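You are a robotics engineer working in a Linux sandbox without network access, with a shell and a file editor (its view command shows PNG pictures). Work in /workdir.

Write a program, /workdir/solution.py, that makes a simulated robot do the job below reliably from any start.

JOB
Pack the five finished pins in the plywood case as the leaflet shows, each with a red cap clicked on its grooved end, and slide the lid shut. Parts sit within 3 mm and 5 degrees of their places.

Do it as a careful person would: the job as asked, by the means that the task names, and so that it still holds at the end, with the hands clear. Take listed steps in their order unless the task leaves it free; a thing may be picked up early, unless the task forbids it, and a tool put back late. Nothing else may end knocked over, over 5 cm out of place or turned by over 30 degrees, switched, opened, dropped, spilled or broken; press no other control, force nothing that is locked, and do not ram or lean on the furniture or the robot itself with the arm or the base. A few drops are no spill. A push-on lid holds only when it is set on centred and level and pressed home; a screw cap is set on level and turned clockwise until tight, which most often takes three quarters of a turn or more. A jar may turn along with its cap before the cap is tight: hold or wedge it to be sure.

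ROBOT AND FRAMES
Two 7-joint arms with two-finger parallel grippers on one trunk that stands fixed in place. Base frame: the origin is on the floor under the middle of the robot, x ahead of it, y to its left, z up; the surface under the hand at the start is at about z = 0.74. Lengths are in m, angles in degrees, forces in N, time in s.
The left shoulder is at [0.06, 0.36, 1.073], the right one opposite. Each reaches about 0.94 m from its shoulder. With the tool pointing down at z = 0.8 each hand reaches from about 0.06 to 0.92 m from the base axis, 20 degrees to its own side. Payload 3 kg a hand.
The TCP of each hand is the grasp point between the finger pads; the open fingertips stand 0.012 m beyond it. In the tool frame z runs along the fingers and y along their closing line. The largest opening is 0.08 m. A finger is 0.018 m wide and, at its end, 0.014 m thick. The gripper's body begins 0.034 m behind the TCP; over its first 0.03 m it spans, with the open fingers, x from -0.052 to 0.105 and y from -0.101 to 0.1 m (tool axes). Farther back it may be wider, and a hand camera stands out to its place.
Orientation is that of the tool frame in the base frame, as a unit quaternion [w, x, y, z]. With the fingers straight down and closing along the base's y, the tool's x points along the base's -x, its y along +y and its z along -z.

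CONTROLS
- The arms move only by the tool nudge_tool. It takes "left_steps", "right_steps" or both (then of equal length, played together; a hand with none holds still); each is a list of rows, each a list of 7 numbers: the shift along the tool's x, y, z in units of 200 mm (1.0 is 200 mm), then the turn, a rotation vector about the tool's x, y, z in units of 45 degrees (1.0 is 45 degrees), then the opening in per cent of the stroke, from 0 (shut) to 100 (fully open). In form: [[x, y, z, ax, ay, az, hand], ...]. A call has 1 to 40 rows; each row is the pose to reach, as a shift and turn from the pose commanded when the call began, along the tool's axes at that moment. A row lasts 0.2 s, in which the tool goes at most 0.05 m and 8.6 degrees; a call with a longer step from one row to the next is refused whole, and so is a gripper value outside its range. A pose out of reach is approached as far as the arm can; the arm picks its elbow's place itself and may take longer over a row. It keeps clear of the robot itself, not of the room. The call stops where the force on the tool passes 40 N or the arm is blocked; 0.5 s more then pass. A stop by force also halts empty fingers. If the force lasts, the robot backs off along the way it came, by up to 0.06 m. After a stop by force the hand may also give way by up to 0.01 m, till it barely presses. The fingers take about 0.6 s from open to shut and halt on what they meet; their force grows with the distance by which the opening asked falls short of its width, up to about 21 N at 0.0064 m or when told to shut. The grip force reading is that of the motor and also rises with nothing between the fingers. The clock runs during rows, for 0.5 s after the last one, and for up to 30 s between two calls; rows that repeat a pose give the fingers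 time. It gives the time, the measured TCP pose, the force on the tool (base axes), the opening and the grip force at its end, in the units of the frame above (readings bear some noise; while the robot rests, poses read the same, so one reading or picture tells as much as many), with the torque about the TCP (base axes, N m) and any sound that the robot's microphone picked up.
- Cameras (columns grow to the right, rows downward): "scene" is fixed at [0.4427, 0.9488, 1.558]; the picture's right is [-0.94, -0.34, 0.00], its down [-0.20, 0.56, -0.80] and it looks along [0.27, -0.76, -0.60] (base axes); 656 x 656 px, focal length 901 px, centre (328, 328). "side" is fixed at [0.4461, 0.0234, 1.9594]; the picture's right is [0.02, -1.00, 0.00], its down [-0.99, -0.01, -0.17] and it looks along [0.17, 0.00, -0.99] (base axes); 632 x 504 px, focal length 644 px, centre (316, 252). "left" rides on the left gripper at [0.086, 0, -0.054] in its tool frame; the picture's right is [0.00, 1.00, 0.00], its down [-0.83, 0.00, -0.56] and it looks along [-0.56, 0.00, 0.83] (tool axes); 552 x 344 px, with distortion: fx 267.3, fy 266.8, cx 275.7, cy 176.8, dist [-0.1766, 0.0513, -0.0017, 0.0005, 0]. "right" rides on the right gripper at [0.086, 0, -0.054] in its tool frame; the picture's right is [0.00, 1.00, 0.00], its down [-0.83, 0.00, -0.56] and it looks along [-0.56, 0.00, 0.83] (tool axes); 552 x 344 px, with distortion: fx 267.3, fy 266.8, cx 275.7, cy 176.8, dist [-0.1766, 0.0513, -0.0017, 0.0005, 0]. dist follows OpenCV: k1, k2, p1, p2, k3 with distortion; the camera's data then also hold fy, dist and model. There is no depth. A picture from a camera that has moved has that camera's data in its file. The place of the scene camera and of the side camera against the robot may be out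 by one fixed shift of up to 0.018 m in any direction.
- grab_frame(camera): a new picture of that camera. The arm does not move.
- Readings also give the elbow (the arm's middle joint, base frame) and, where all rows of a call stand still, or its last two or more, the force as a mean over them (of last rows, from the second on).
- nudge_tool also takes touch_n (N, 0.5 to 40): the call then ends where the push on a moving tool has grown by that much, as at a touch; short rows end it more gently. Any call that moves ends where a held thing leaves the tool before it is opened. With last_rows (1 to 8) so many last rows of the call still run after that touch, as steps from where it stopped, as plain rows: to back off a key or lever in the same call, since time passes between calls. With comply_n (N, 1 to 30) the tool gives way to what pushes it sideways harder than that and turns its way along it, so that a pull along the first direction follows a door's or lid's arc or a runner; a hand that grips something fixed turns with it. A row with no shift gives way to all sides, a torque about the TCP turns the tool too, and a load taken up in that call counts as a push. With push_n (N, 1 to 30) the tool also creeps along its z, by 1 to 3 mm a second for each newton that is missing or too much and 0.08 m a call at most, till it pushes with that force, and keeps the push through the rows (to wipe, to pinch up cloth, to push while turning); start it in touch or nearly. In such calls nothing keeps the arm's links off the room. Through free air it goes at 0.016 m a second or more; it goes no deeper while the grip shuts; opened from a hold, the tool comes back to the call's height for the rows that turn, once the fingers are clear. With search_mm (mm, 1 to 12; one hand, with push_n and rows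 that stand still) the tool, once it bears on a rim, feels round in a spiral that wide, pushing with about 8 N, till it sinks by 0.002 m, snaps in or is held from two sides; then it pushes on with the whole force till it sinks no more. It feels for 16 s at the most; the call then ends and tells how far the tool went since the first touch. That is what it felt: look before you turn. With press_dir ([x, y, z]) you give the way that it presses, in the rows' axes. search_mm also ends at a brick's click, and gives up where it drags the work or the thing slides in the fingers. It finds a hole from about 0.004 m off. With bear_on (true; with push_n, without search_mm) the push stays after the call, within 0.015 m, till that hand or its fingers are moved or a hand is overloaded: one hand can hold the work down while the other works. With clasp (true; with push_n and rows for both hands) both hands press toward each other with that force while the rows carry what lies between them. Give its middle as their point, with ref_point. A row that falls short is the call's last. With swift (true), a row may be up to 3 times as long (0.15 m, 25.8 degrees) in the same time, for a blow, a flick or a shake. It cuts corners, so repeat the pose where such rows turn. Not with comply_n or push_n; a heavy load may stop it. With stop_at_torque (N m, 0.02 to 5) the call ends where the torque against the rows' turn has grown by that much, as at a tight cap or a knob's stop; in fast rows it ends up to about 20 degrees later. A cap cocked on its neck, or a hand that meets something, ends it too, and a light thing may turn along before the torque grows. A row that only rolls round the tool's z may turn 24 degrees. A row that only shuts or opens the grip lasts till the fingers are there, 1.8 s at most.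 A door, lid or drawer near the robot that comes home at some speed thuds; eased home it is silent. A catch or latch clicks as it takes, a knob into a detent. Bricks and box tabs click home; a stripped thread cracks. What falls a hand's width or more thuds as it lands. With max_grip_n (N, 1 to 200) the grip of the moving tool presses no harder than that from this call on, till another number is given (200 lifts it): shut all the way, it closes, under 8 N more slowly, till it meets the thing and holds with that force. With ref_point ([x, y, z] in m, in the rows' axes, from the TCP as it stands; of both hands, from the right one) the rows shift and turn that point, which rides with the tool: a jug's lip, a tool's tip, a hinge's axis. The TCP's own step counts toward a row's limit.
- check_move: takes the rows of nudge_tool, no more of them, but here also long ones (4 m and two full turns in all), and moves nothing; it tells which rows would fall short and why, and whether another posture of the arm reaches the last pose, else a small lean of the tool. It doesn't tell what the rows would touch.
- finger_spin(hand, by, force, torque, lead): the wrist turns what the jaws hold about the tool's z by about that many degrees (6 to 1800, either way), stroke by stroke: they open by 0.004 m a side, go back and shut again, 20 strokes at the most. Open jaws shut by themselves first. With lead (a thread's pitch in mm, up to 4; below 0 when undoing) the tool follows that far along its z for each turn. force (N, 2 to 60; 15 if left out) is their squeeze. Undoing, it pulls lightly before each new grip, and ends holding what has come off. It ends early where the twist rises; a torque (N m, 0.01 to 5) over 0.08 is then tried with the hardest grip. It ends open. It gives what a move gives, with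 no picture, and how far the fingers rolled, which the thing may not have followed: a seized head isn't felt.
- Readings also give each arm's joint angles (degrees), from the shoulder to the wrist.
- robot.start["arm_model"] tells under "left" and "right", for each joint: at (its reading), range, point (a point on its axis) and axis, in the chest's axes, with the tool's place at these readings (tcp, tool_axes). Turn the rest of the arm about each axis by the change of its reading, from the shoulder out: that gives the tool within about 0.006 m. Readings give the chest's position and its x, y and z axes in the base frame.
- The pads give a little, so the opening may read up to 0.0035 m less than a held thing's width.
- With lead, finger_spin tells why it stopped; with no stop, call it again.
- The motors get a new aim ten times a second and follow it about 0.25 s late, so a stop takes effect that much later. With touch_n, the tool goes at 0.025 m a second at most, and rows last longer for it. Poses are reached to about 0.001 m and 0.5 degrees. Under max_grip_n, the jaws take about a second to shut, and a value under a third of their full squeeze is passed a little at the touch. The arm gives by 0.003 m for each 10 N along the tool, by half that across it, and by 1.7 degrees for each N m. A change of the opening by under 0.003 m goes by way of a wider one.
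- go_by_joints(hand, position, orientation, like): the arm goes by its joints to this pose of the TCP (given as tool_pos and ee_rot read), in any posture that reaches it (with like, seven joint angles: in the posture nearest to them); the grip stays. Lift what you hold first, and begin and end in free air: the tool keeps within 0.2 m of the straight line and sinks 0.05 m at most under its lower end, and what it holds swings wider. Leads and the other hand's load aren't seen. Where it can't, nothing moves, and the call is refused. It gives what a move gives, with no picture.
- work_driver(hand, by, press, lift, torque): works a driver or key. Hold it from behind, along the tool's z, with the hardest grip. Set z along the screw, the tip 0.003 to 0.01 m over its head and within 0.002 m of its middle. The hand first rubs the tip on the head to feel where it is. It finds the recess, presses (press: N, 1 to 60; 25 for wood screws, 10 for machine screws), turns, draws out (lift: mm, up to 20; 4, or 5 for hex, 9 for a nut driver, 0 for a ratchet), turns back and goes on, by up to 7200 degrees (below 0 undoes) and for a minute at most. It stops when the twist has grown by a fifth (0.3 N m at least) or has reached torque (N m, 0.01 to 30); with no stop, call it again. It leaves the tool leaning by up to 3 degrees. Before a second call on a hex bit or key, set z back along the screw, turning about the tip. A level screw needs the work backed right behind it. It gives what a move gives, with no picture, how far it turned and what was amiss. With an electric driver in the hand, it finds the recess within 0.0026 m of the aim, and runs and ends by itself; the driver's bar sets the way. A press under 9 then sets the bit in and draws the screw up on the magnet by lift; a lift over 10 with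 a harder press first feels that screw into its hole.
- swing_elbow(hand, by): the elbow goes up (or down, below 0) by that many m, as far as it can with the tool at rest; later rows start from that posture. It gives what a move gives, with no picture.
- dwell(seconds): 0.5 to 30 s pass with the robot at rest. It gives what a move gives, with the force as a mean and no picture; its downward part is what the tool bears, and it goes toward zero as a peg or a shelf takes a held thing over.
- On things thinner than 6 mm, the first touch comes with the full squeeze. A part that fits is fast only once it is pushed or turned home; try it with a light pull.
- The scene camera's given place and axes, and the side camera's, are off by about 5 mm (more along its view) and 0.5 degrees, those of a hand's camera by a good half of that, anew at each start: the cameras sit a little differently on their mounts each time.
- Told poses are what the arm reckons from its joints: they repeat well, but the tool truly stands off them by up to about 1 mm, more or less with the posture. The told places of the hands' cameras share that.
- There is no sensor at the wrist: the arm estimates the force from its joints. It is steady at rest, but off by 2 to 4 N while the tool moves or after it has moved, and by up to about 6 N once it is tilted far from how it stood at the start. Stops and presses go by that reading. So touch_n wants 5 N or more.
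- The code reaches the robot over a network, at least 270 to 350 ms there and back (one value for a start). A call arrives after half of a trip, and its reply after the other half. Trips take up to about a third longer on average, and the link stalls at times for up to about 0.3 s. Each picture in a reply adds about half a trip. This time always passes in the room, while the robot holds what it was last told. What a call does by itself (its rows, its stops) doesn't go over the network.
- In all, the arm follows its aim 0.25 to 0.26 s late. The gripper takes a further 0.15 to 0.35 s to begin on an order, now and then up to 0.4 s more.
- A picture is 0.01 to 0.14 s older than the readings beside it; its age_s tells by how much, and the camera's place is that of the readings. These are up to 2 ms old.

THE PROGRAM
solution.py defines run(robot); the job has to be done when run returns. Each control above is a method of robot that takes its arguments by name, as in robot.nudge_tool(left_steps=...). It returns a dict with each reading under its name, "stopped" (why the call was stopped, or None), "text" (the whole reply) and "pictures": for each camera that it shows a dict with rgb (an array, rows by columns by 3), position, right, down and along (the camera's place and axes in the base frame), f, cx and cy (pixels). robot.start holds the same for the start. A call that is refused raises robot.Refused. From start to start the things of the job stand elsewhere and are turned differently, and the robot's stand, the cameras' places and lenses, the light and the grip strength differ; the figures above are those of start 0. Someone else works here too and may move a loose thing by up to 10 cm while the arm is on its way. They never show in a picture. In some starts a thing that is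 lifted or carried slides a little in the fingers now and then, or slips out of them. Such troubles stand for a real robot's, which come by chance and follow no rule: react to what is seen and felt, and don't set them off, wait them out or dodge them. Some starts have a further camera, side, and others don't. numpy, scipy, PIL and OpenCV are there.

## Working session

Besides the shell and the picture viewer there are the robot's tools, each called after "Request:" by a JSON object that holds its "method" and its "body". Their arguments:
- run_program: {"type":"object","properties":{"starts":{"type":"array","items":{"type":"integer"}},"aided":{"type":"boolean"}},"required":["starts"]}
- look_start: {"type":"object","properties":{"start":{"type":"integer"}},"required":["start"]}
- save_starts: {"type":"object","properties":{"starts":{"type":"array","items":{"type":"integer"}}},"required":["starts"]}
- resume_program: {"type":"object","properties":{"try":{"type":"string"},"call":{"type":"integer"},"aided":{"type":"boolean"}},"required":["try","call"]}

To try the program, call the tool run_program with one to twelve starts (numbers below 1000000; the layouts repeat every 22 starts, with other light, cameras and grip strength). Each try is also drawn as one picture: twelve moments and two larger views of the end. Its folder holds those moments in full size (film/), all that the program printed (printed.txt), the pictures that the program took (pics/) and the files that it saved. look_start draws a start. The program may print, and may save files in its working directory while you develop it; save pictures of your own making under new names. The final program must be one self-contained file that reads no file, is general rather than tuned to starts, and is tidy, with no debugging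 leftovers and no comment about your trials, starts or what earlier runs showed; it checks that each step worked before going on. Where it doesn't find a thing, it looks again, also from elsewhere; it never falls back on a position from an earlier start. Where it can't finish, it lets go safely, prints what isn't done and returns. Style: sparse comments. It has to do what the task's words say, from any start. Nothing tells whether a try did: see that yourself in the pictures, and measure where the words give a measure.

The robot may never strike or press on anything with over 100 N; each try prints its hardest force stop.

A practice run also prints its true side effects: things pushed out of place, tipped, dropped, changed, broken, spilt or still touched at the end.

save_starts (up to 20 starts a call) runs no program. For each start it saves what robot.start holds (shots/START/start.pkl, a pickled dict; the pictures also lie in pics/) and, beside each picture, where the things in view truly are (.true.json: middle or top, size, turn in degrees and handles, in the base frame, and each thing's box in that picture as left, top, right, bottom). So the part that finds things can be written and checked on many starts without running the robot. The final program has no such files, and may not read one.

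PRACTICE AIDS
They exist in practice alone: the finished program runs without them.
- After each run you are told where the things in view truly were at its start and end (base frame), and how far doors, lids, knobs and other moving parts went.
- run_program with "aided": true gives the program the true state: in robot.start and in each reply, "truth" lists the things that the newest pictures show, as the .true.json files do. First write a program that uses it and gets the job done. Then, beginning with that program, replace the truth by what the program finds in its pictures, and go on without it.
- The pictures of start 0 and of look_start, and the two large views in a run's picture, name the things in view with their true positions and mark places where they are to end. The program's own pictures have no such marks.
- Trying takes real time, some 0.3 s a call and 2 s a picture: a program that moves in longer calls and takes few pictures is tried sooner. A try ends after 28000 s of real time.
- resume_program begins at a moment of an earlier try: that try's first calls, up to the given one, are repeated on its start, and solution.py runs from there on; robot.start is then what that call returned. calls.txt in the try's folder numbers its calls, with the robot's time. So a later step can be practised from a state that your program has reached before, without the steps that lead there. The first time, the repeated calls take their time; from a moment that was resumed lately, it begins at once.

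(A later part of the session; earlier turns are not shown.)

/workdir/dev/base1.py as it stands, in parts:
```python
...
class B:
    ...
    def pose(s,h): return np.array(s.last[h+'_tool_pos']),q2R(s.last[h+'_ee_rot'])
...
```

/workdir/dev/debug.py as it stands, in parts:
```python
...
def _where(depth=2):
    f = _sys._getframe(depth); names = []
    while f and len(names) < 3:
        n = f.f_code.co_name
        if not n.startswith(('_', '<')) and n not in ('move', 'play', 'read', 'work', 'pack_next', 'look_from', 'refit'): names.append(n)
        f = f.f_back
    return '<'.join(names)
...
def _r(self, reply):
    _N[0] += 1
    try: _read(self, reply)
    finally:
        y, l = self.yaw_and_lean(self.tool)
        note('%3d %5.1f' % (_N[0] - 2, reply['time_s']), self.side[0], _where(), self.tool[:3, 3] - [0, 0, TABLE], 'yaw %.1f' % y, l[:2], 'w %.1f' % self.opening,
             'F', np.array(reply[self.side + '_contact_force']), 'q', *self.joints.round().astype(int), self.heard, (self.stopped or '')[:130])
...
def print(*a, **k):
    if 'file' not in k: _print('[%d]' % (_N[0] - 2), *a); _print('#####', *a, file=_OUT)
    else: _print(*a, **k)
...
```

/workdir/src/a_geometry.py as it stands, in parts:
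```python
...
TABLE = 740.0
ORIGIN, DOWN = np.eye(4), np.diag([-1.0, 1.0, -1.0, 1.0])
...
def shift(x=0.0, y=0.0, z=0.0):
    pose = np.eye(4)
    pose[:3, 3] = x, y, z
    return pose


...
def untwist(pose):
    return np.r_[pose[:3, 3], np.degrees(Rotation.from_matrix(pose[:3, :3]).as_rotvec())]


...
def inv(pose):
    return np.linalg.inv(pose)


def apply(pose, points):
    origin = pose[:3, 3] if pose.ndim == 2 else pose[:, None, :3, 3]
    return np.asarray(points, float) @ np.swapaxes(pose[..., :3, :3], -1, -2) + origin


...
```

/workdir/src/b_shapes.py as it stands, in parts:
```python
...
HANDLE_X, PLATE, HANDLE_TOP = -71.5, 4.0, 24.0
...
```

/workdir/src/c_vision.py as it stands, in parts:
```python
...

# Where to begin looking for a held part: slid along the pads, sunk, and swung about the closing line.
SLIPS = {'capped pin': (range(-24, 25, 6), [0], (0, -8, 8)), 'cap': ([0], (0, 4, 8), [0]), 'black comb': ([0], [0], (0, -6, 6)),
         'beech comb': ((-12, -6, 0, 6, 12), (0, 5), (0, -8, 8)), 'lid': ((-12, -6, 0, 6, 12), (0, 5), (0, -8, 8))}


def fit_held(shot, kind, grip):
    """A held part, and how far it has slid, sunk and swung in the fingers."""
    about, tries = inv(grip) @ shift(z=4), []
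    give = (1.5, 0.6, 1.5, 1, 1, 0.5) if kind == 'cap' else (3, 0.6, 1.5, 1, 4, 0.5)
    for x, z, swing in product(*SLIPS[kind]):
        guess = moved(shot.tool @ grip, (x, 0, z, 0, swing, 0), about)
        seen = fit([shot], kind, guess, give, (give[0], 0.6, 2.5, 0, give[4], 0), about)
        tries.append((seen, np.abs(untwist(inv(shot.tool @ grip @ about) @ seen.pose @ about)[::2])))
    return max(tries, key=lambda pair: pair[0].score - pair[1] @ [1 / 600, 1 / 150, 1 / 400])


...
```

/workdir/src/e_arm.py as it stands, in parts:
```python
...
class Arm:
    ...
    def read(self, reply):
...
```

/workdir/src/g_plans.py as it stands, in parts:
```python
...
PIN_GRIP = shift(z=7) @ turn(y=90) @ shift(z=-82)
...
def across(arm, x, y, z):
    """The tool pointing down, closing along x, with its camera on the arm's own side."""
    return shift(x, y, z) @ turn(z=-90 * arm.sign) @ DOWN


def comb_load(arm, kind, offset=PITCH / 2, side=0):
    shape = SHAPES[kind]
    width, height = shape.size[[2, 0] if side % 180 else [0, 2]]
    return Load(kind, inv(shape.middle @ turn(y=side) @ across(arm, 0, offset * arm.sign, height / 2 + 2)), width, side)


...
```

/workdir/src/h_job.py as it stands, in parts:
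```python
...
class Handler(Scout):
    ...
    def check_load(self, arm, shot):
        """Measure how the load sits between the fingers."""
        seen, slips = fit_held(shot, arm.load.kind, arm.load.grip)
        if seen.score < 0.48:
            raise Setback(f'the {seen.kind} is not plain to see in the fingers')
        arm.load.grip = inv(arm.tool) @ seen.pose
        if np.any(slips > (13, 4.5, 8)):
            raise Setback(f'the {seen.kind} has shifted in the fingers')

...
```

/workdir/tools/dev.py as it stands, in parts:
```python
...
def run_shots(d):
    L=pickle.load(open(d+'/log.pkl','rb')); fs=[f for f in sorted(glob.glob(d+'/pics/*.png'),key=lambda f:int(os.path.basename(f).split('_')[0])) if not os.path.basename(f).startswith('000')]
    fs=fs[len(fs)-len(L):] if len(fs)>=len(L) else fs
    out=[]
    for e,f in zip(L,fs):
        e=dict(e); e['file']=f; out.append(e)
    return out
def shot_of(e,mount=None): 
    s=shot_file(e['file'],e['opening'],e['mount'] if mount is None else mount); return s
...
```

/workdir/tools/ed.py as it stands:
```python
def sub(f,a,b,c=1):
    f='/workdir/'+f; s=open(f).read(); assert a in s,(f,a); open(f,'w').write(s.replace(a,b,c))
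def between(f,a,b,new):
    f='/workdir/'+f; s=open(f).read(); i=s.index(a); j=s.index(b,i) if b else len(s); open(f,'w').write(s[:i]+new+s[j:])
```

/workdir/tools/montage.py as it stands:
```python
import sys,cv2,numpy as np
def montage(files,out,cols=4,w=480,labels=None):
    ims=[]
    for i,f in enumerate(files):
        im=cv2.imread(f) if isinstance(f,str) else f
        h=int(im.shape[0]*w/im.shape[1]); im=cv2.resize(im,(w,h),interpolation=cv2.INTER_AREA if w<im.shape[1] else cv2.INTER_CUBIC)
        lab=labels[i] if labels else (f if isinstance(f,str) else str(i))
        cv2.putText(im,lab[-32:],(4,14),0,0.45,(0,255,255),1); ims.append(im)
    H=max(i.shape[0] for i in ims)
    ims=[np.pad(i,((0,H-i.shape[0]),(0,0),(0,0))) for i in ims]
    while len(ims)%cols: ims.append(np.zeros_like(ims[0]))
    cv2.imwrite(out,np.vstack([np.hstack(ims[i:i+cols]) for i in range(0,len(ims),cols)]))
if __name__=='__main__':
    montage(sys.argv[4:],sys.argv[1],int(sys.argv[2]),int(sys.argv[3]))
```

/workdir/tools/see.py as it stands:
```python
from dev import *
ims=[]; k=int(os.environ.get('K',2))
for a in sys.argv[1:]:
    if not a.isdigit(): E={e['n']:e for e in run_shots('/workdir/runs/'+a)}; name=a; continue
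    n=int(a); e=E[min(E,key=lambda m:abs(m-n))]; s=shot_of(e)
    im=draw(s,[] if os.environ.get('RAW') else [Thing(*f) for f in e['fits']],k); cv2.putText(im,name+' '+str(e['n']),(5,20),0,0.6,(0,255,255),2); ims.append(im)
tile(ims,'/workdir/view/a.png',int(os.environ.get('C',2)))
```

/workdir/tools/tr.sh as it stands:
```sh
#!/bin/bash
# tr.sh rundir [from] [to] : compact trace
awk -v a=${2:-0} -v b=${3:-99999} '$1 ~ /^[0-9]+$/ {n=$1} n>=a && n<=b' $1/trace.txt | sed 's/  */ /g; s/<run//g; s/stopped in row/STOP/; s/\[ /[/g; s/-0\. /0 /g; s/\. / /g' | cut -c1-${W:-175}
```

```bash
cd /workdir && cat > tools/held_test.py <<'EOF'
from dev import *
class L: sign=1
class Rr: sign=-1
NAMES={'lid':('lid',12),'beech comb':('beech',10),'black comb':('black',8.5),'cap':('cap',9),'capped pin':('pin',75)}
kinds=os.environ.get('KINDS','comb,pin,cap,lid').split(',')
for d in sys.argv[1:]:
    for e in run_shots('/workdir/runs/'+d):
        w=e['where'].split('<')[0]
        if e.get('state'):
            load=e['state']['arms'][e['side']=='right'][3]
            if w!='hover' or not load: continue
            kind,g=load[:2]
        else:
            f=[f for f in e['fits'] if f[0] in NAMES]
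            if w not in ('pack_comb','pack_pin','cap_pin','shut_lid','check_load') or not f: continue
            kind=f[0][0]; a=L if e['side']=='left' else Rr
            g=comb_load(a,kind).grip if 'comb' in kind else PIN_GRIP if kind=='capped pin' else inv(shift(z=17)@DOWN) if kind=='cap' else inv(across(a,HANDLE_X,0,20))
        if kind.split()[-1] not in kinds: continue
        s=shot_of(e); t0=time.time(); t,sl=fit_held(s,kind,g); dt=time.time()-t0
        name,h=NAMES[kind]; c=apply(t.pose,(0,0,h)); o=min([o for o in e['truth'] if name in o['name']],key=lambda o:np.linalg.norm(1000*np.array(o['centre'])-c))
        ab=inv(g)@shift(z=4); E=c-1000*np.array(o['centre'])
        if os.environ.get('ALL') or np.abs(E).max()>3.2 or t.score<.7 or sl.max()>4:
            print(d[4:],e['n'],kind[-4:],untwist(inv(s.tool@g@ab)@t.pose@ab).round(1),'%.2f'%t.score,'E',E.round(1),o['tilt'],'%.1fs'%dt)
EOF
sed -i "s/'capped pin': (range(-24, 25, 6), \[0\], (0, -8, 8))/'capped pin': (range(-48, 49, 6), [0], (0, -8, 8))/" src/c_vision.py
ALL=1 KINDS=pin ./py tools/held_test.py $(ls runs | grep "^01[58]") ; K=2 ./py tools/see.py 015_start10 $(grep -B1 "25.8" runs/015_start10/trace.txt | head -1 | awk '{print $1}') 015_start20 70
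```

```text
start10 92  pin [ 1.4  0.5  1.5 -0.1 -0.6 -0. ] 0.89 E [0.5 0.2 3. ] 89 2.8s
start10 149  pin [31.1  0.6  0.9 -0.1 -1.9 -0. ] 0.72 E [32.1  1.3  1.5] 90 3.3s
start10 162  pin [41.2  1.  -0.2 -0.1 -0.9  0.2] 0.73 E [42.   2.4  3.1] 101 3.6s
start10 175  pin [ 0.4  0.9  0.1 -0.1 -9.8  0.4] 0.60 E [-0.2  1.8  2.7] 107 3.1s
start10 189  pin [ -3.7   0.1   0.6  -0.  -11.6   0.2] 0.61 E [-4.   1.6  0.8] 103 3.3s
start10 203  pin [ -3.7   0.8   0.4  -0.1 -10.7   0.3] 0.65 E [-3.9  1.4  2.1] 103 3.0s
start2 94  pin [-0.   0.3  0.2 -0.  -0.2  0.1] 0.92 E [ 0.1 -0.4  0.9] 91 2.6s
start2 130  pin [-0.8  0.3  0.2 -0.  -0.1  0.1] 0.84 E [0.1 0.5 1.2] 90 2.6s
start2 168  pin [ 0.1  0.3  0.3 -0.  -0.2  0.1] 0.82 E [-0.2 -0.8  1.2] 90 2.7s
start2 202  pin [-0.1  0.3  0.4 -0.   0.1  0.1] 0.83 E [ 0.2 -0.8  0.8] 90 3.0s
start2 238  pin [ 0.7  0.3 -0.4 -0.  -0.3  0.1] 0.83 E [0.6 0.1 2.1] 89 2.8s
start20 88  pin [-1.   0.1 -0.1 -0.  -1.6  0.4] 0.91 E [-0.  -0.7  3.6] 90 2.3s
start20 125  pin [-0.3  0.3  0.1 -0.1 -1.   0.3] 0.83 E [-0.4  1.5  2.1] 90 2.3s
start20 162  pin [-1.1  0.4  1.4 -0.1  0.1  0.1] 0.88 E [-0.5 -0.2  0.9] 90 2.5s
start20 195  pin [-2.   0.2  0.8 -0.  -1.5  0.3] 0.79 E [-0.4  1.   3.3] 90 2.7s
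start20 231  pin [-0.6  0.4  1.9 -0.   0.1  0.1] 0.90 E [-0.5 -0.1  1.2] 90 2.3s
start3 95  pin [-0.1  0.8  0.8 -0.1 -1.3 -0.1] 0.93 E [-0.9 -1.6  2.2] 90 3.2s
start3 131  pin [-0.2  0.7  0.9 -0.1  0.1  0.2] 0.85 E [-1.2 -0.2  1.3] 90 2.7s
start3 164  pin [ 0.1  0.8  1.4 -0.1 -0.5  0. ] 0.88 E [-0.9 -0.7  1.9] 90 2.6s
start3 202  pin [-0.1  0.6  0.5 -0.1 -0.8  0.1] 0.85 E [-0.9 -0.1  1.8] 90 2.9s
start3 240  pin [ 0.1  0.7  1.3 -0.1  0.   0. ] 0.86 E [-1.  -0.1  1.2] 90 2.6s
start4 91  pin [-0.2  0.5 -0.1 -0.1 -0.6 -0.1] 0.95 E [ 0.4 -2.5  1.2] 90 2.6s
start4 125  pin [ 0.3  0.5 -0.7 -0.1 -0.1  0. ] 0.86 E [ 0.7 -0.5  1.6] 90 2.7s
start4 161  pin [-0.8  0.4 -0.  -0.1  0.5 -0. ] 0.90 E [ 0.2 -0.9  0.1] 90 2.6s
start4 196  pin [ 0.2  0.3  0.  -0.   0.3  0. ] 0.86 E [ 0.4 -1.3  0.3] 90 2.9s
start4 232  pin [-0.3  0.4  0.2 -0.1  0.1  0. ] 0.90 E [ 0.2 -1.   0.6] 90 2.6s
start5 95  pin [ 0.9 -0.  -0.6  0.  -2.2  0.1] 0.89 E [ 0.3 -0.1  3.9] 90 2.5s
start5 127  pin [ 0.2  0.3  0.7 -0.  -0.9 -0.1] 0.90 E [-0.5  2.3  1.5] 90 3.3s
start5 163  pin [ 0.1  0.2  1.2 -0.  -0.8 -0. ] 0.85 E [0.2 1.1 1.9] 90 2.9s
start5 199  pin [ 0.2  0.3  0.8 -0.  -0.8 -0.1] 0.82 E [-0.3  1.   2.7] 90 2.9s
start5 235  pin [-0.4  0.2  0.  -0.  -1.6 -0.1] 0.79 E [-0.3  0.9  2.5] 91 2.7s
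start6 93  pin [-0.1  0.6  0.2 -0.1  0.  -0.1] 0.91 E [ 0.7 -1.1  0.6] 90 3.1s
start6 130  pin [-0.5  0.5  0.3 -0.1  0.4  0. ] 0.83 E [ 1.1 -0.3  0.3] 91 2.7s
start6 165  pin [-0.2  0.6 -0.  -0.1  0.2 -0.1] 0.89 E [ 1.2 -0.9  0.7] 90 2.7s
start6 201  pin [-0.3  0.6  0.2 -0.1 -0.1 -0.1] 0.90 E [1.  0.1 0.3] 90 2.9s
start6 238  pin [ 0.1  0.6  0.5 -0.1 -0.  -0.1] 0.91 E [ 0.9 -0.1  0.7] 90 3.0s
start7 103  pin [-0.3  0.4 -0.5 -0.1  0.1  0.2] 0.89 E [ 0.6 -1.   0.8] 90 2.5s
start7 135  pin [-0.2  0.4 -0.1 -0.1 -0.5  0.2] 0.75 E [0.2 0.1 1.4] 90 2.8s
start7 170  pin [ 0.2  0.5  0.1 -0.1 -0.2  0.1] 0.87 E [ 0.5 -1.6  1.3] 90 2.8s
start7 206  pin [-34.6   0.2   1.5  -0.    2.9   0.3] 0.83 E [ 1.2 -0.3  4.2] 86 2.4s
start7 228  pin [-0.1  0.3  1.2 -0.  -1.2  0.1] 0.78 E [ 0.6 -0.8  2.5] 90 2.8s
start7 265  pin [-0.4  0.5 -0.1 -0.1  0.4  0.1] 0.85 E [ 1.  -1.5  0.7] 90 2.7s
```

View /workdir/view/a.png

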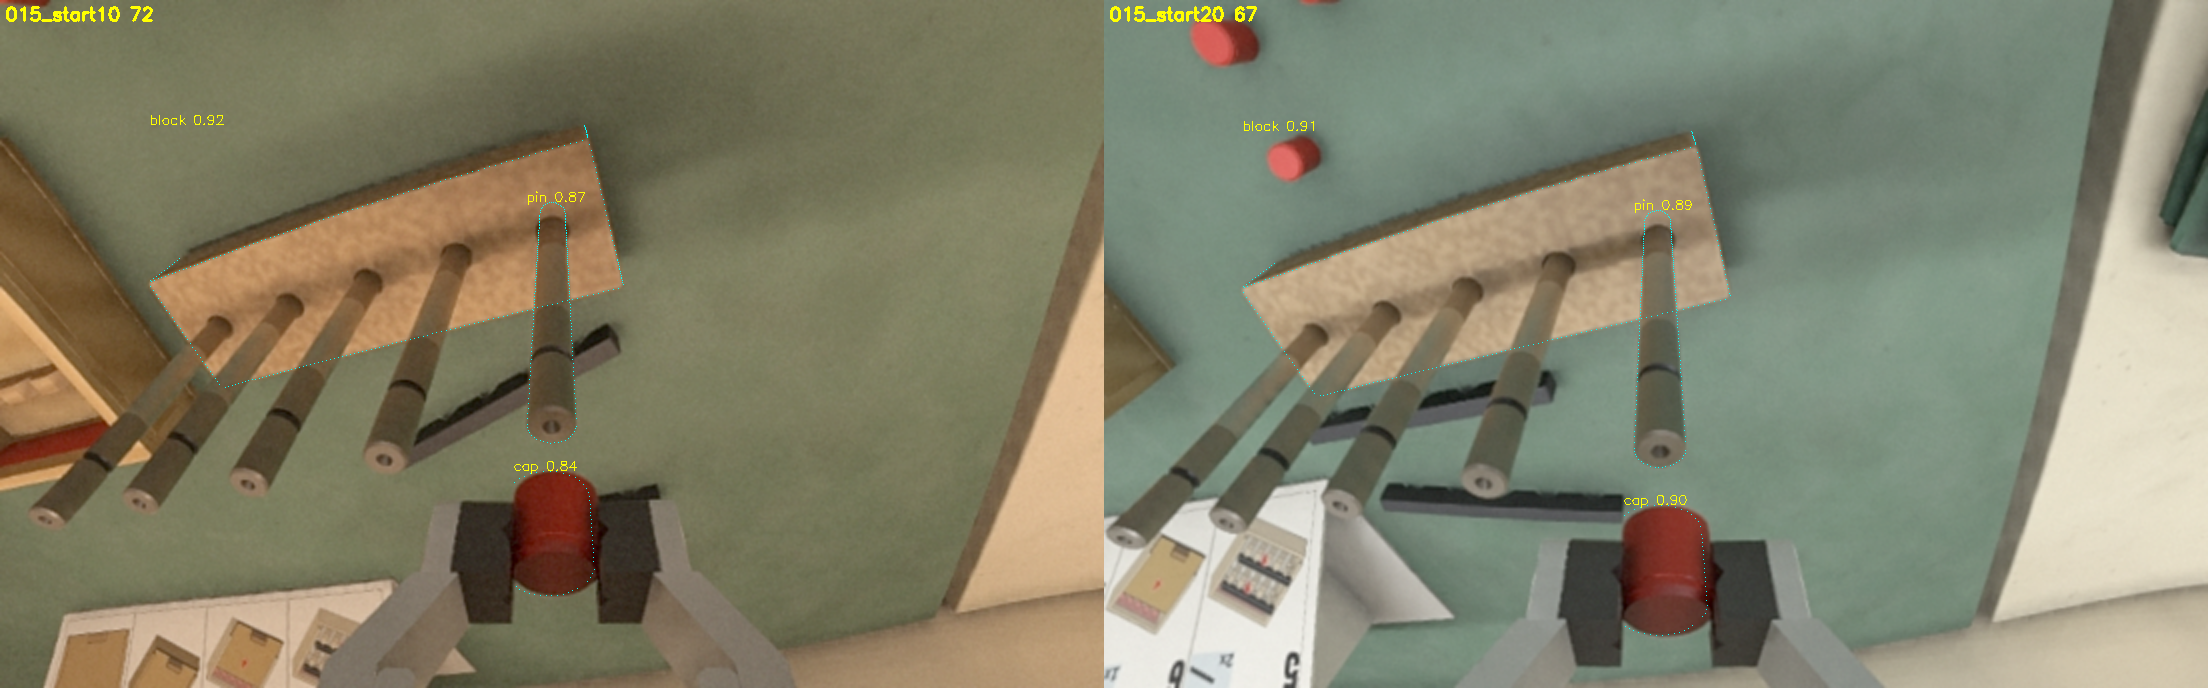

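```bash
cd /workdir && RAW=1 K=1 C=3 ./py tools/see.py 015_start10 149 162 175 189 203 92; W=150 tools/tr.sh runs/015_start10 140 166 | grep -v "fit find" | cut -c1-150
```

```text
140 LOOK l draw_pin<pack_pin drift [0.3 -2 -1.4]
 fit draw_pin<pack_pin capped pin [719.9 217.4 8.1 -0.1 -0.2 0.4] d [0.3 0.8 0.1 -0.1 -0.2 0 ] 0.72 ERR [-0.4 2.5 0.1] tilt 0
141 323.2 l draw_pin<pack_pin [698.7 239.7 90.6] yaw -230.1 [-69 -58.] w 36.3 F [-0.7 0.3 1.1] q -59 75 61 113 92 32 1 
142 325.0 l draw_pin<pack_pin [714.7 222.8 90 ] yaw -230.1 [-69 -58.] w 36.3 F [0.2 1.1 1.9] q -55 76 62 109 93 31 1 
143 326.5 l set_jaws<close_on<draw_pin [714.6 223 90.1] yaw -229.8 [-69.2 -58 ] w 11.0 F [0.6 0.5 1.3] q -55 76 62 109 93 31 2 
144 328.6 l draw_pin<pack_pin [714.8 222.3 124.6] yaw -229.6 [-69.1 -58 ] w 11.0 F [0.1 1 0 ] q -57 73 64 112 96 30 2 
145 330.7 l rise<upright<draw_pin [714.6 222.1 290.2] yaw -230.4 [-69.2 -57.5] w 11.0 F [0.1 0.2 -0.8] q -65 60 81 117 100 22 13 
146 334.5 l swing<upright<draw_pin [702.5 160.5 290.4] yaw -33.0 [-63 -2.2] w 11.0 F [0.4 0.6 -0.2] q -44 39 59 105 40 50 -54 
147 338.6 l swing<upright<draw_pin [690.1 100 290 ] yaw -179.9 [0.2 -0.1] w 11.0 F [0.2 0.9 -1.2] q -1 28 29 89 -15 66 -149 
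148 341.6 l travel<go<pack_pin [694.7 -106.5 103.3] yaw -180.1 [-18.2 0.1] w 11.0 F [0.2 0.7 -0.9] q 13 60 30 71 -14 45 -143 
149 LOOK l pack_pin drift [0.5 -2.5 -0.8]
 fit check_load<pack_pin capped pin [639 -106 99.8 119.4 18.3 114.7] d [25.8 1.3 0.2 -0.2 -2.1 0.2] 0.66 ERR [26.9 1.7 2 ] tilt 90
 fit confirm<pack_pin case [689.2 -46.1 0 0 0 0.5] d [-0.3 0.9 0 0 0 0.4] 0.80 ERR [0.2 0.9 0 ] tilt 0 yaw 0.5
150 345.4 l pack_pin [669.2 -105.9 73.8] yaw -179.0 [-17.8 -2.5] w 11.0 F [-0.4 0.6 -1 ] q 14 57 28 80 -16 36 -139 
151 346.9 l settle<pack_pin [669.8 -104 74.3] yaw -179.0 [-17.8 -2.5] w 11.0 F [-0.2 0.2 -0.6] q 13 57 28 81 -16 36 -139 
152 349.2 l pack_pin [669.6 -104 49.4] yaw -178.7 [-18.1 -2 ] w 11.4 F [-0.2 -0.5 0.3] q 14 60 28 79 -16 34 -140 STOP 7 (left hand): the force on the 
##### Setback: the hand met something on the way into the case.
153 351.2 l rise<regroup [669.1 -104.2 200.3] yaw -178.8 [-17.7 -2.2] w 11.4 F [0.3 0.5 -0.4] q 10 46 33 82 -13 46 -138 
154 356.7 l travel<park<go [519.2 406.3 306.3] yaw -22.0 [-2.2 -1 ] w 11.4 F [-0.3 -0.6 -0.8] q -21 -14 14 138 7 55 -33 
155 358.9 l travel<park<go [500.6 480.2 309.8] yaw -0.1 [0 -0.2] w 11.4 F [-0.5 0.6 -0.8] q -27 -14 11 138 3 56 -18 
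156 362.7 r travel<go<view [799.8 -330.1 260.1] yaw 90.0 [0.2 0 ] w 79.6 F [-0.9 -1.2 1.2] q 4 39 -2 71 2 69 -88 
157 LOOK r view<survey<regroup drift [-0.1 0.1 -0.1]
158 367.7 r travel<park<go [499.8 -479.6 311 ] yaw 0.0 [-0.1 0.1] w 79.6 F [1 0.4 1.2] q -1 -15 -14 138 -4 57 -12 
159 371.6 l travel<go<view [799.3 330 258.5] yaw -90.0 [0.1 0.4] w 11.4 F [0.2 0.8 -0.7] q -12 41 20 71 -14 71 -81 
160 LOOK l view<survey<regroup drift [1.7 -1 0.3]
161 377.6 l travel<go<pack_pin [672.1 -106.9 100.3] yaw -179.2 [-17.8 -2.4] w 11.4 F [-0.9 0 -1.3] q 6 59 39 79 -28 40 -133 
162 LOOK l pack_pin drift [0.6 -2.2 -0.8]
 fit check_load<pack_pin capped pin [634.3 -105.9 100.6 122.2 17.4 111.6] d [17.6 0.6 -0.2 -0.2 -5.5 0.5] 0.79 ERR [44 1.5 1.3] tilt 101
 fit confirm<pack_pin case [688.9 -45.9 0 0 0 0.2] d [-0.7 1.4 0 0 0 0.1] 0.82 ERR [-0.1 1.1 0 ] tilt 0 yaw 0.2
163 381.1 l pack_pin [651.3 -106.3 71.9] yaw -178.1 [-17.6 -7.5] w 11.4 F [-0.5 -0.4 -1.4] q 8 57 34 88 -33 29 -126 
164 382.6 l settle<pack_pin [651.4 -103.5 71.8] yaw -177.6 [-17.3 -7.7] w 11.4 F [-0.2 0.2 -1.5] q 8 57 34 88 -33 29 -125 
165 384.9 l pack_pin [651.3 -104.7 48.4] yaw -177.7 [-17.6 -8.3] w 11.4 F [2.2 -0.8 0 ] q 10 59 32 87 -34 27 -124 STOP 7 (left hand): the force on the
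##### Setback: the hand met something on the way into the case.
166 387.1 l rise<regroup [651.5 -103.9 199.8] yaw -177.7 [-17.4 -8.3] w 11.4 F [0.7 -0.2 -0.7] q 3 45 41 91 -28 39 -127 
```

View /workdir/view/a.png

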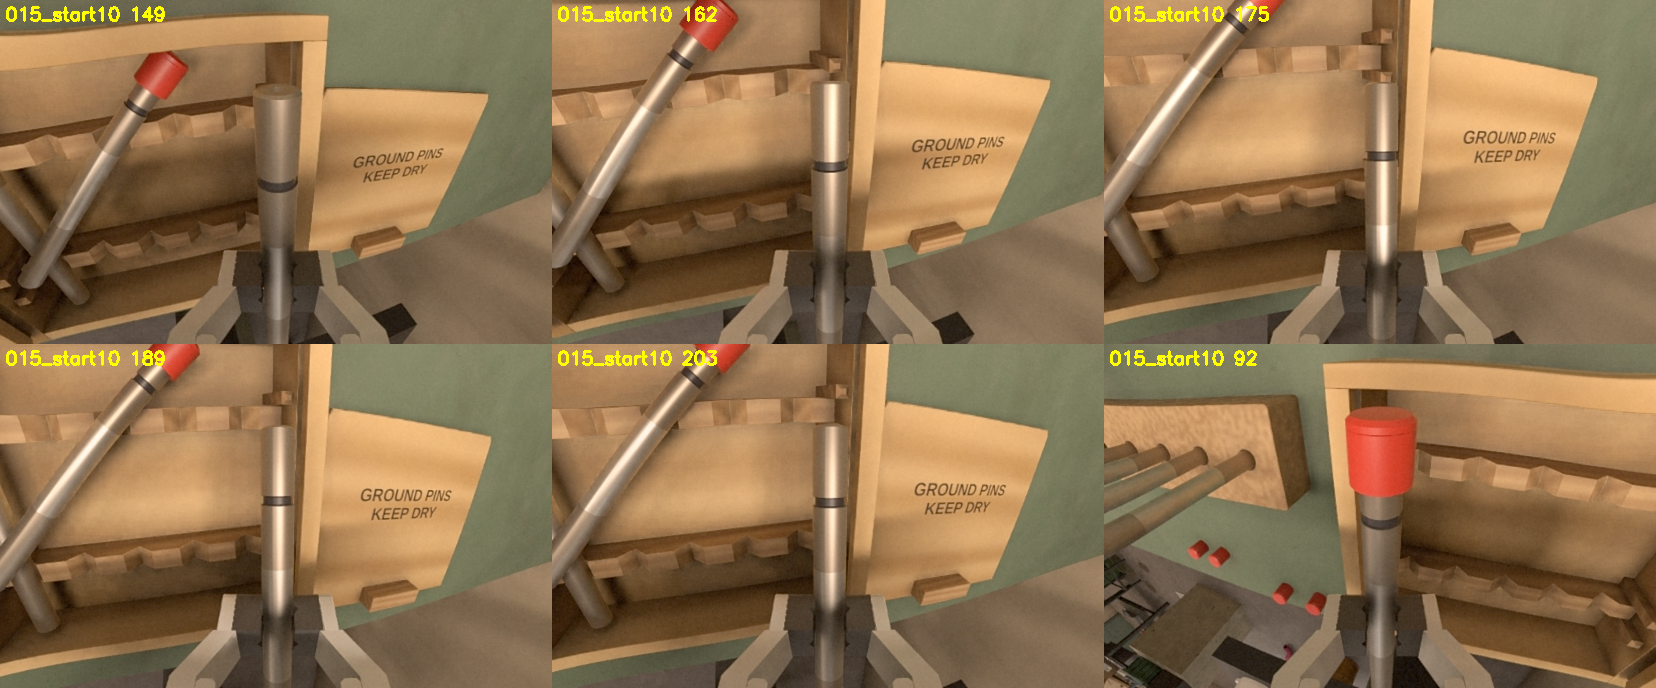

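```bash
cd /workdir && ./py - <<'EOF'
from ed import *
f='src/c_vision.py'
between(f, "# Where to begin looking for a held part", "def fit_held", """# Where to begin looking for a held part: slid along the pads, sunk, and swung about the closing line.
Slips = namedtuple('Slips', 'slid sunk swung least')
SLIPS = {'capped pin': Slips(range(-54, 25, 6), [0], (0, -8, 8), 0.55), 'cap': Slips([0], (0, 4, 8), [0], 0.55),
         'beech comb': Slips(range(-12, 13, 6), (0, 5), (0, -8, 8), 0.52), 'black comb': Slips([0], [0], (0, -6, 6), 0.64),
         'lid': Slips(range(-12, 13, 6), (0, 5), (0, -8, 8), 0.55)}


""")
sub(f, "product(*SLIPS[kind])", "product(*SLIPS[kind][:3])")
sub('src/h_job.py', "if seen.score < 0.48:", "if seen.score < SLIPS[seen.kind].least:")
EOF
cat > dev/x_drop.py <<'EOF'


_TOTAL = {'beech comb': 40, 'cap': 110, 'capped pin': 300, 'black comb': 50, 'lid': 25}
_KINDS = globals().get('DROP_KINDS', list(_TOTAL))
_DUE = {}
def _due(arm, rows):
    if not _DUE:
        rng = np.random.default_rng(int(np.asarray(arm.robot.start['pictures']['scene']['rgb']).sum()) + globals().get('DROP_SEED', 0) if 'scene' in arm.robot.start['pictures'] else globals().get('DROP_SEED', 0))
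        _DUE.update({k: sorted(rng.integers(2, n, _KINDS.count(k))) for k, n in _TOTAL.items()}, case=[])
    due = _DUE[arm.load.kind]
    due[:] = [d - rows for d in due]
    if due and due[0] < 0:
        return max(0, due.pop(0) + rows)
def _release(arm, steps, k):
    steps = list(steps[:k + 4]); steps += [steps[-1]] * (k + 4 - len(steps))
    rows = [[*map(float, s / [200, 200, 200, 45, 45, 45]), (arm.load.width + 5) / 0.8 * (i >= k)] for i, s in enumerate(steps)]
    load, arm.load = arm.load, None
    arm.read(arm.robot.nudge_tool(**{arm.side + '_steps': rows}))
    arm.read(arm.robot.nudge_tool(**{arm.side + '_steps': [[0] * 6 + [rows[-1][6]]]}))
    print('INJECTED drop of', load.kind, 'at', (arm.tool[:3, 3] - [0, 0, TABLE]).round())
    arm.load = load
    _play(arm, [np.zeros(6)])
_play, _swing = Arm.play, Arm.swing
def _pl(self, steps, **o):
    if self.load and not o and len(steps) > 2 and _sys._getframe(2).f_code.co_name in ('travel', 'rise', 'lift', 'draw_pin'):
        k = _due(self, len(steps))
        if k is not None and self.tool[2, 3] + 0 > 0:
            return _release(self, steps, k)
    _play(self, steps, **o)
Arm.play = _pl
class _Robot:
    def __init__(self, robot): self._r = robot
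    def __getattr__(self, name): return getattr(self._r, name)
    def go_by_joints(self, hand, **k):
        arm = getattr(_JOB[0], hand)
        if arm.load and _due(arm, 15) is not None:
            _release(arm, [np.zeros(6)], 0)
        return self._r.go_by_joints(hand=hand, **k)
_run0 = run
def run(robot): _run0(_Robot(robot))
EOF
sed -i "s/'play', 'read'/'play', 'go_by_joints', 'read'/" dev/debug.py
tools/build.sh dev/x_drop.py
```

```text
1896 solution.py
```

Request:
{"method": "run_program", "body": {"starts": [11,14,15,16], "aided": true}}

```text
start 11: the program ran to its end; ended at 979 s after 396 calls; force stops 0; side effects: none; picture: runs/022_start11/film.png
truly, at the start (base frame, m): plywood case middle [0.789, -0.021, 0.769], turned -106.0 degrees; beech comb middle [0.797, -0.297, 0.75], turned -92.0 degrees; black comb middle [0.847, 0.243, 0.748], turned -87.0 degrees; beech comb middle [0.845, -0.273, 0.75], turned -91.0 degrees; black comb middle [0.919, 0.207, 0.748], turned -87.0 degrees; finished steel pin middle [0.727, 0.335, 0.823], turned -79.0 degrees; finished steel pin middle [0.735, 0.291, 0.823], turned -79.0 degrees; finished steel pin middle [0.744, 0.247, 0.823], turned -79.0 degrees; finished steel pin middle [0.753, 0.202, 0.823], turned -79.0 degrees; finished steel pin middle [0.761, 0.158, 0.823], turned -79.0 degrees; sliding plywood lid middle [0.655, -0.293, 0.752], turned -108.0 degrees; red end cap middle [0.619, 0.349, 0.749], turned -83.0 degrees; red end cap middle [0.591, 0.282, 0.749], turned -99.0 degrees; red end cap middle [0.568, 0.222, 0.749], turned -66.0 degrees; red end cap middle [0.638, 0.213, 0.749], turned -109.0 degrees; red end cap middle [0.597, 0.089, 0.749], turned -51.0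 degrees
truly, at the end (base frame, m): plywood case middle [0.68, -0.063, 0.769], turned -84.0 degrees; beech comb middle [0.718, -0.059, 0.756], turned -84.0 degrees; black comb middle [0.8, 0.033, 0.746], turned 148.0 degrees; beech comb middle [0.642, -0.067, 0.756], turned -84.0 degrees; black comb middle [0.919, 0.207, 0.748], turned -87.0 degrees; finished steel pin middle [0.673, 0.0, 0.766], turned -84.0 degrees; finished steel pin middle [0.685, -0.127, 0.766], turned -84.0 degrees; finished steel pin middle [0.676, -0.032, 0.766], turned -84.0 degrees; finished steel pin middle [0.682, -0.095, 0.766], turned -84.0 degrees; finished steel pin middle [0.679, -0.063, 0.766], turned -84.0 degrees; sliding plywood lid middle [0.655, -0.293, 0.752], turned -108.0 degrees; red end cap middle [0.751, -0.088, 0.766], turned -84.0 degrees; red end cap middle [0.741, 0.007, 0.766], turned -84.0 degrees; red end cap middle [0.754, -0.12, 0.766], turned -84.0 degrees; red end cap middle [0.744, -0.025, 0.766], turned -84.0 degrees; red end cap middle [0.747, -0.056, 0.766], turned 96.0 degrees
[87] INJECTED drop of capped pin at [722. 339. 291.]
[88] Setback: the capped pin left the fingers.
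[272] INJECTED drop of black comb at [737.   0. 118.]
[273] Setback: the black comb left the fingers.
[288] Setback: the black comb is out of reach.
[303] Setback: the black comb is out of reach.
[318] Setback: the black comb is out of reach.
[333] Setback: the black comb is out of reach.
[348] Setback: the black comb is out of reach.
[363] Setback: the black comb is out of reach.
[378] Setback: the black comb is out of reach.
[393] Setback: the black comb is out of reach.
[393] Not done, as there were too many setbacks. Still to go in: 2 x black comb, 1 x lid.

start 14: the program ran to its end; ended at 685 s after 273 calls; force stops 0; side effects: none; picture: runs/022_start14/film.png
truly, at the start (base frame, m): plywood case middle [0.781, -0.022, 0.769], turned -118.0 degrees; beech comb middle [0.782, -0.263, 0.75], turned -92.0 degrees; black comb middle [0.852, 0.252, 0.748], turned -89.0 degrees; beech comb middle [0.932, -0.261, 0.75], turned -77.0 degrees; black comb middle [0.907, 0.217, 0.748], turned -101.0 degrees; finished steel pin middle [0.7, 0.338, 0.823], turned -84.0 degrees; finished steel pin middle [0.705, 0.294, 0.823], turned -84.0 degrees; finished steel pin middle [0.71, 0.249, 0.823], turned -84.0 degrees; finished steel pin middle [0.715, 0.204, 0.823], turned -84.0 degrees; finished steel pin middle [0.72, 0.159, 0.823], turned -84.0 degrees; sliding plywood lid middle [0.657, -0.318, 0.752], turned -80.0 degrees; red end cap middle [0.678, 0.394, 0.749], turned -79.0 degrees; red end cap middle [0.563, 0.237, 0.749], turned -61.0 degrees; red end cap middle [0.55, 0.168, 0.749], turned -87.0 degrees; red end cap middle [0.627, 0.214, 0.749], turned -124.0 degrees; red end cap middle [0.626, 0.055, 0.749], turned -70.0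 degrees
truly, at the end (base frame, m): plywood case middle [0.698, -0.005, 0.769], turned -114.0 degrees; beech comb middle [0.733, -0.02, 0.756], turned -114.0 degrees; black comb middle [0.852, 0.252, 0.748], turned -89.0 degrees; beech comb middle [0.663, 0.011, 0.756], turned -114.0 degrees; black comb middle [0.907, 0.217, 0.748], turned -101.0 degrees; finished steel pin middle [0.703, 0.176, 0.778], turned 75.0 degrees; finished steel pin middle [0.705, 0.294, 0.823], turned -84.0 degrees; finished steel pin middle [0.71, 0.249, 0.823], turned -84.0 degrees; finished steel pin middle [0.715, 0.204, 0.823], turned -84.0 degrees; finished steel pin middle [0.72, 0.159, 0.823], turned -84.0 degrees; sliding plywood lid middle [0.657, -0.318, 0.752], turned -80.0 degrees; red end cap middle [0.678, 0.394, 0.749], turned -79.0 degrees; red end cap middle [0.563, 0.237, 0.749], turned -61.0 degrees; red end cap middle [0.637, 0.193, 0.778], turned 75.0 degrees; red end cap middle [0.59, 0.236, 0.749], turned -113.0 degrees; red end cap middle [0.575, 0.06, 0.749], turned -85.0 degrees
[80] INJECTED drop of beech comb at [ 741. -126.  118.]
[81] Setback: the beech comb left the fingers.
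[140] INJECTED drop of capped pin at [692. 222. 290.]
[141] Setback: the capped pin left the fingers.
[153] Setback: the capped pin cannot be grasped where it is.
[168] Setback: the capped pin cannot be grasped where it is.
[183] Setback: the capped pin is out of reach.
[198] Setback: the capped pin is out of reach.
[213] Setback: the capped pin cannot be grasped where it is.
[228] Setback: the capped pin cannot be grasped where it is.
[255] Setback: the capped pin is out of reach.
[270] Setback: the capped pin is out of reach.
[270] Not done, as there were too many setbacks. Still to go in: 5 x capped pin, 2 x black comb, 1 x lid.

start 15: the program ran to its end; ended at 1543 s after 609 calls; force stops 0; side effects: none; picture: runs/022_start15/film.png
truly, at the start (base frame, m): plywood case middle [0.752, -0.009, 0.769], turned -93.0 degrees; beech comb middle [0.802, -0.239, 0.75], turned -89.0 degrees; black comb middle [0.81, 0.206, 0.748], turned -101.0 degrees; beech comb middle [0.87, -0.289, 0.75], turned -68.0 degrees; black comb middle [0.866, 0.27, 0.748], turned -94.0 degrees; finished steel pin middle [0.724, 0.316, 0.823], turned -96.0 degrees; finished steel pin middle [0.719, 0.271, 0.823], turned -96.0 degrees; finished steel pin middle [0.714, 0.227, 0.823], turned -96.0 degrees; finished steel pin middle [0.71, 0.182, 0.823], turned -96.0 degrees; finished steel pin middle [0.705, 0.137, 0.823], turned -96.0 degrees; sliding plywood lid middle [0.659, -0.261, 0.752], turned -84.0 degrees; red end cap middle [0.701, 0.411, 0.749], turned -63.0 degrees; red end cap middle [0.64, 0.286, 0.749], turned -69.0 degrees; red end cap middle [0.633, 0.118, 0.749], turned -88.0 degrees; red end cap middle [0.586, 0.218, 0.749], turned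 -115.0 degrees; red end cap middle [0.576, 0.084, 0.749], turned -53.0 degrees
truly, at the end (base frame, m): plywood case middle [0.683, -0.043, 0.769], turned -71.0 degrees; beech comb middle [0.719, -0.031, 0.756], turned -71.0 degrees; black comb middle [0.721, -0.035, 0.793], turned -72.0 degrees; beech comb middle [0.647, -0.055, 0.756], turned 109.0 degrees; black comb middle [0.866, 0.27, 0.748], turned -94.0 degrees; finished steel pin middle [0.663, 0.018, 0.766], turned -71.0 degrees; finished steel pin middle [0.704, -0.104, 0.766], turned -71.0 degrees; finished steel pin middle [0.672, -0.013, 0.766], turned -71.0 degrees; finished steel pin middle [0.693, -0.073, 0.766], turned -71.0 degrees; finished steel pin middle [0.682, -0.043, 0.766], turned -71.0 degrees; sliding plywood lid middle [0.659, -0.261, 0.752], turned -84.0 degrees; red end cap middle [0.738, 0.009, 0.766], turned -71.0 degrees; red end cap middle [0.769, -0.081, 0.766], turned -71.0 degrees; red end cap middle [0.747, -0.021, 0.766], turned -71.0 degrees; red end cap middle [0.728, 0.04, 0.766], turned -71.0 degrees; red end cap middle [0.758, -0.051, 0.766], turned 109.0 degrees
[37] INJECTED drop of beech comb at [ 803. -254.   62.]
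[38] Setback: the beech comb left the fingers.
[118] INJECTED drop of capped pin at [720. 322. 125.]
[124] Setback: the capped pin has shifted in the fingers.
[263] INJECTED drop of cap at [633. 118.  57.]
[264] Setback: the cap left the fingers.
[326] INJECTED drop of black comb at [716. -22. 101.]
[327] Setback: the black comb left the fingers.
[358] Setback: not all is in its place after the black comb was let go.
[480] Setback: the fingers did not close on the black comb.
[499] Setback: the fingers met something by the black comb.
[518] Setback: the fingers met something by the black comb.
[543] Setback: the fingers met something by the black comb.
[563] Setback: the fingers did not close on the black comb.
[585] Setback: the fingers did not close on the black comb.
[606] Setback: the fingers met something by the black comb.
[606] Not done, as there were too many setbacks. Still to go in: 2 x black comb, 1 x lid.

start 16: the program ran to its end; ended at 1468 s after 569 calls; force stops 0; side effects: none; picture: runs/022_start16/film.png
truly, at the start (base frame, m): plywood case middle [0.793, -0.028, 0.769], turned -112.0 degrees; beech comb middle [0.802, -0.269, 0.75], turned -89.0 degrees; black comb middle [0.915, 0.241, 0.748], turned -94.0 degrees; beech comb middle [0.893, -0.25, 0.75], turned -112.0 degrees; black comb middle [0.82, 0.246, 0.748], turned -64.0 degrees; finished steel pin middle [0.719, 0.351, 0.823], turned -97.0 degrees; finished steel pin middle [0.713, 0.307, 0.823], turned -97.0 degrees; finished steel pin middle [0.708, 0.262, 0.823], turned -97.0 degrees; finished steel pin middle [0.703, 0.217, 0.823], turned -97.0 degrees; finished steel pin middle [0.697, 0.173, 0.823], turned -97.0 degrees; sliding plywood lid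 middle [0.67, -0.324, 0.752], turned -83.0 degrees; red end cap middle [0.592, 0.269, 0.749], turned -105.0 degrees; red end cap middle [0.631, 0.316, 0.749], turned -66.0 degrees; red end cap middle [0.585, 0.23, 0.749], turned -85.0 degrees; red end cap middle [0.582, 0.153, 0.749], turned -71.0 degrees; red end cap middle [0.614, 0.195, 0.749], turned -97.0 degrees
truly, at the end (base frame, m): plywood case middle [0.698, 0.005, 0.769], turned -114.0 degrees; beech comb middle [0.733, -0.01, 0.756], turned -114.0 degrees; black comb middle [0.915, 0.241, 0.748], turned -94.0 degrees; beech comb middle [0.663, 0.021, 0.756], turned -114.0 degrees; black comb middle [0.733, -0.015, 0.793], turned -111.0 degrees; finished steel pin middle [0.72, 0.066, 0.766], turned -114.0 degrees; finished steel pin middle [0.67, -0.052, 0.766], turned -114.0 degrees; finished steel pin middle [0.709, 0.036, 0.766], turned -114.0 degrees; finished steel pin middle [0.682, -0.022, 0.766], turned -114.0 degrees; finished steel pin middle [0.696, 0.007, 0.766], turned -114.0 degrees; sliding plywood lid middle [0.67, -0.324, 0.752], turned -83.0 degrees; red end cap middle [0.759, -0.021, 0.766], turned -114.0 degrees; red end cap middle [0.784, 0.038, 0.766], turned -114.0 degrees; red end cap middle [0.746, -0.05, 0.766], turned 67.0 degrees; red end cap middle [0.733, -0.08, 0.766], turned -114.0 degrees; red end cap middle [0.772, 0.008, 0.766], turned -114.0 degrees
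[58] INJECTED drop of beech comb at [ 831. -254.   62.]
[59] Setback: the beech comb left the fingers.
[134] INJECTED drop of cap at [582. 154.  56.]
[135] Setback: the cap left the fingers.
[289] INJECTED drop of capped pin at [691. 178. 290.]
[290] Setback: the capped pin left the fingers.
[333] INJECTED drop of black comb at [738.   5. 101.]
[334] Setback: the black comb left the fingers.
[424] Setback: the fingers did not close on the black comb.
[442] Setback: the black comb is not where it was.
[457] Setback: the black comb is out of reach.
[472] Setback: the black comb is out of reach.
[492] Setback: there is no room for the black comb within reach.
[512] Setback: there is no room for the black comb within reach.
[536] Setback: the fingers did not close on the black comb.
[566] Setback: the black comb is out of reach.
[566] Not done, as there were too many setbacks. Still to go in: 2 x black comb, 1 x lid.
```

```bash
cd /workdir && for r in 022_start11 022_start14 022_start15 022_start16; do echo == $r; grep -h "STRAY\|fit hunt\|#####\|fit claim" runs/$r/trace.txt | sed 's/  */ /g; s/<account<fetch//; s/<account//' | cut -c1-170 | head -${N:-16}; done; K=1 C=4 ./py tools/see.py 022_start11 281 283 285 287 022_start14 148 150 152 167  022_start15 340 358 479 498 022_start16 346 423 441 491
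```

```text
== 022_start11
##### INJECTED drop of capped pin at [722. 339. 291.]
##### Setback: the capped pin left the fingers.
 STRAY capped pin [726.6 333.5 770. ] none 3s
 fit claim<hunt capped pin [726.6 333.4 8.6 -0. 0.2 10.9] d [ 1. -0.1 0.6 0. 0.2 0. ] 0.91 ERR [-0.2 -1.6 0.6] tilt 0/0
##### INJECTED drop of black comb at [737. 0. 118.]
##### Setback: the black comb left the fingers.
 STRAY black comb [746.4 -13.1 770. ] found 8s
 fit hunt<run black comb [794.2 23.7 5.7 -46.1 83.6 43.7] d [ 0. 0. 0. -0. 0. -0.] 0.83 ERR [-1.2 -2.1 -0.6] tilt 90/92 yaw -351.4
 STRAY black comb [798.8 30.9 770. ] found 7s
 fit hunt<run black comb [794. 24.2 6.6 -44.5 81.4 45. ] d [ 0. 0. 0. -0. 0. -0.] 0.88 ERR [-1.4 -1.7 0.6] tilt 90/90 yaw -157.3
##### Setback: the black comb is out of reach.
 STRAY black comb [798.6 31.3 770. ] found 7s
 fit hunt<run black comb [793.8 24. 6.5 -45.5 82.8 44.4] d [ 0. 0. 0. -0. -0. -0.] 0.83 ERR [-1.7 -1.8 0.3] tilt 90/91 yaw -357.1
 STRAY black comb [798.3 31.2 770. ] found 7s
 fit hunt<run black comb [793.8 24.2 6.7 -44.5 81.5 45.1] d [ 0. -0. -0. -0. 0. -0.] 0.87 ERR [-1.6 -1.7 0.7] tilt 90/90 yaw -147.9
##### Setback: the black comb is out of reach.
== 022_start14
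##### INJECTED drop of beech comb at [ 741. -126. 118.]
##### Setback: the beech comb left the fingers.
 STRAY beech comb [ 757. -126.1 770. ] found 8s
 fit hunt<run beech comb [ 776.3 -160.7 19.6 -108.6 142. 1.5] d [ 0. 0. -0. 0. 0. 0.] 0.92 ERR [ 0.4 -0.5 -0.4] tilt 0/178 yaw -180.2
 STRAY beech comb [ 776.4 -160.5 770. ] found 9s
 fit hunt<run beech comb [ 776.1 -160.1 0. 0. 0. 74.7] d [-0. 0. 0. 0. 0. -0.] 0.85 ERR [ 0.1 -0.1 0. ] tilt 0/0 yaw -0.3
##### INJECTED drop of capped pin at [692. 222. 290.]
##### Setback: the capped pin left the fingers.
 STRAY capped pin [696.4 213.9 770. ] found 4s
 fit hunt<run capped pin [775.8 157.6 38.2 -11.3 -89.7 -11.3] d [ 0. 0. -0. 0. 0. -0.] 0.72 ERR [ 0.2 0.3 -0.1] tilt 90/90
 fit claim<hunt capped pin [699.5 338.7 8. -0.3 0.4 6.6] d [ 0.2 0.1 -0. -0.3 0.4 0. ] 0.06 ERR [-5. 45.1 -0. ] tilt 0/0
 STRAY capped pin [701.7 176.6 770. ] found 3s
 fit hunt<run capped pin [775.9 157.4 38.3 -11.4 -89.6 -11.4] d [ 0. -0. 0. 0. -0. -0.] 0.77 ERR [0.3 0.1 0.2] tilt 90/90
##### Setback: the capped pin cannot be grasped where it is.
 STRAY capped pin [701.9 176.5 770. ] found 3s
 fit hunt<run capped pin [ 729.9 -111.9 42.3 -87. -56.4 -86.3] d [-0. 0. -0. -0. 0. 0.] 0.61 ERR [ 40.5 -202.5 -41.3] tilt 0/90
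== 022_start15
##### INJECTED drop of beech comb at [ 803. -254. 62.]
##### Setback: the beech comb left the fingers.
 STRAY beech comb [ 802.9 -238.4 770. ] found 9s
 fit hunt<run beech comb [ 803.6 -239.4 0. 0. 0. -1.7] d [0. 0. 0. 0. 0. 0.] 0.87 ERR [0.6 0.6 0. ] tilt 0/0 yaw 0.3
 STRAY beech comb [ 803.6 -239.4 770. ] found 10s
 fit hunt<run beech comb [ 803.4 -239.3 0. 0. 0. -1.7] d [0. 0. 0. 0. 0. 0.] 0.87 ERR [0.4 0.7 0. ] tilt 0/0 yaw 0.3
##### INJECTED drop of capped pin at [720. 322. 125.]
##### Setback: the capped pin has shifted in the fingers.
##### INJECTED drop of cap at [633. 118. 57.]
##### Setback: the cap left the fingers.
 STRAY cap [634. 116.5 770. ] found 2s
 fit hunt<run cap [633.4 116.9 0. 0. 0. 0. ] d [0. 0. 0. 0. 0. 0.] 0.94 ERR [ 1.4 -0.1 0. ] tilt 0/0
 fit claim<hunt cap [705. 138.9 142.7 -0.7 -0.4 -6. ] d [-1.3 2. -7.3 -0.7 -0.5 0. ] 0.27 ERR [ 72.9 22.1 142.7] tilt 0/1
 STRAY cap [633.4 116.9 770. ] found 3s
 fit hunt<run cap [633.3 116.8 0. 0. 0. -0. ] d [ 0. 0. 0. 0. 0. -0.] 0.97 ERR [ 1.3 -0.2 0. ] tilt 0/0
##### INJECTED drop of black comb at [716. -22. 101.]
== 022_start16
##### INJECTED drop of beech comb at [ 831. -254. 62.]
##### Setback: the beech comb left the fingers.
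 STRAY beech comb [ 836.7 -239.7 770. ] found 9s
 fit hunt<run beech comb [ 836. -239.9 0. 0. 0. -22.5] d [ 0. 0. 0. 0. 0. -0.] 0.84 ERR [-0. 0.1 0. ] tilt 0/0 yaw 0.5
 STRAY beech comb [ 836. -239.9 770. ] found 9s
 fit hunt<run beech comb [ 836.3 -240. 0. 0. 0. -22.5] d [-0. 0. 0. 0. 0. 0.] 0.84 ERR [ 0.3 -0. 0. ] tilt 0/0 yaw 0.5
##### INJECTED drop of cap at [582. 154. 56.]
##### Setback: the cap left the fingers.
 STRAY cap [582.5 154. 770. ] found 3s
 fit hunt<run cap [581.1 154.2 0. 0. 0. 0. ] d [0. 0. 0. 0. 0. 0.] 0.96 ERR [ 0.1 -0.8 0. ] tilt 0/0
 fit claim<hunt cap [713.5 306.9 150. 0. 0. -7. ] d [ 0. 0. 0. -0. -0. 0.] 0.00 ERR [121.5 37.9 150. ] tilt 0/0
 STRAY cap [581.1 154.2 770. ] found 2s
 fit hunt<run cap [581.1 154.5 0. 0. 0. -0. ] d [0. 0. 0. 0. 0. 0.] 0.99 ERR [ 0.1 -0.5 0. ] tilt 0/0
##### INJECTED drop of capped pin at [691. 178. 290.]
##### Setback: the capped pin left the fingers.
 STRAY capped pin [695.6 172.7 770. ] none 3s
```

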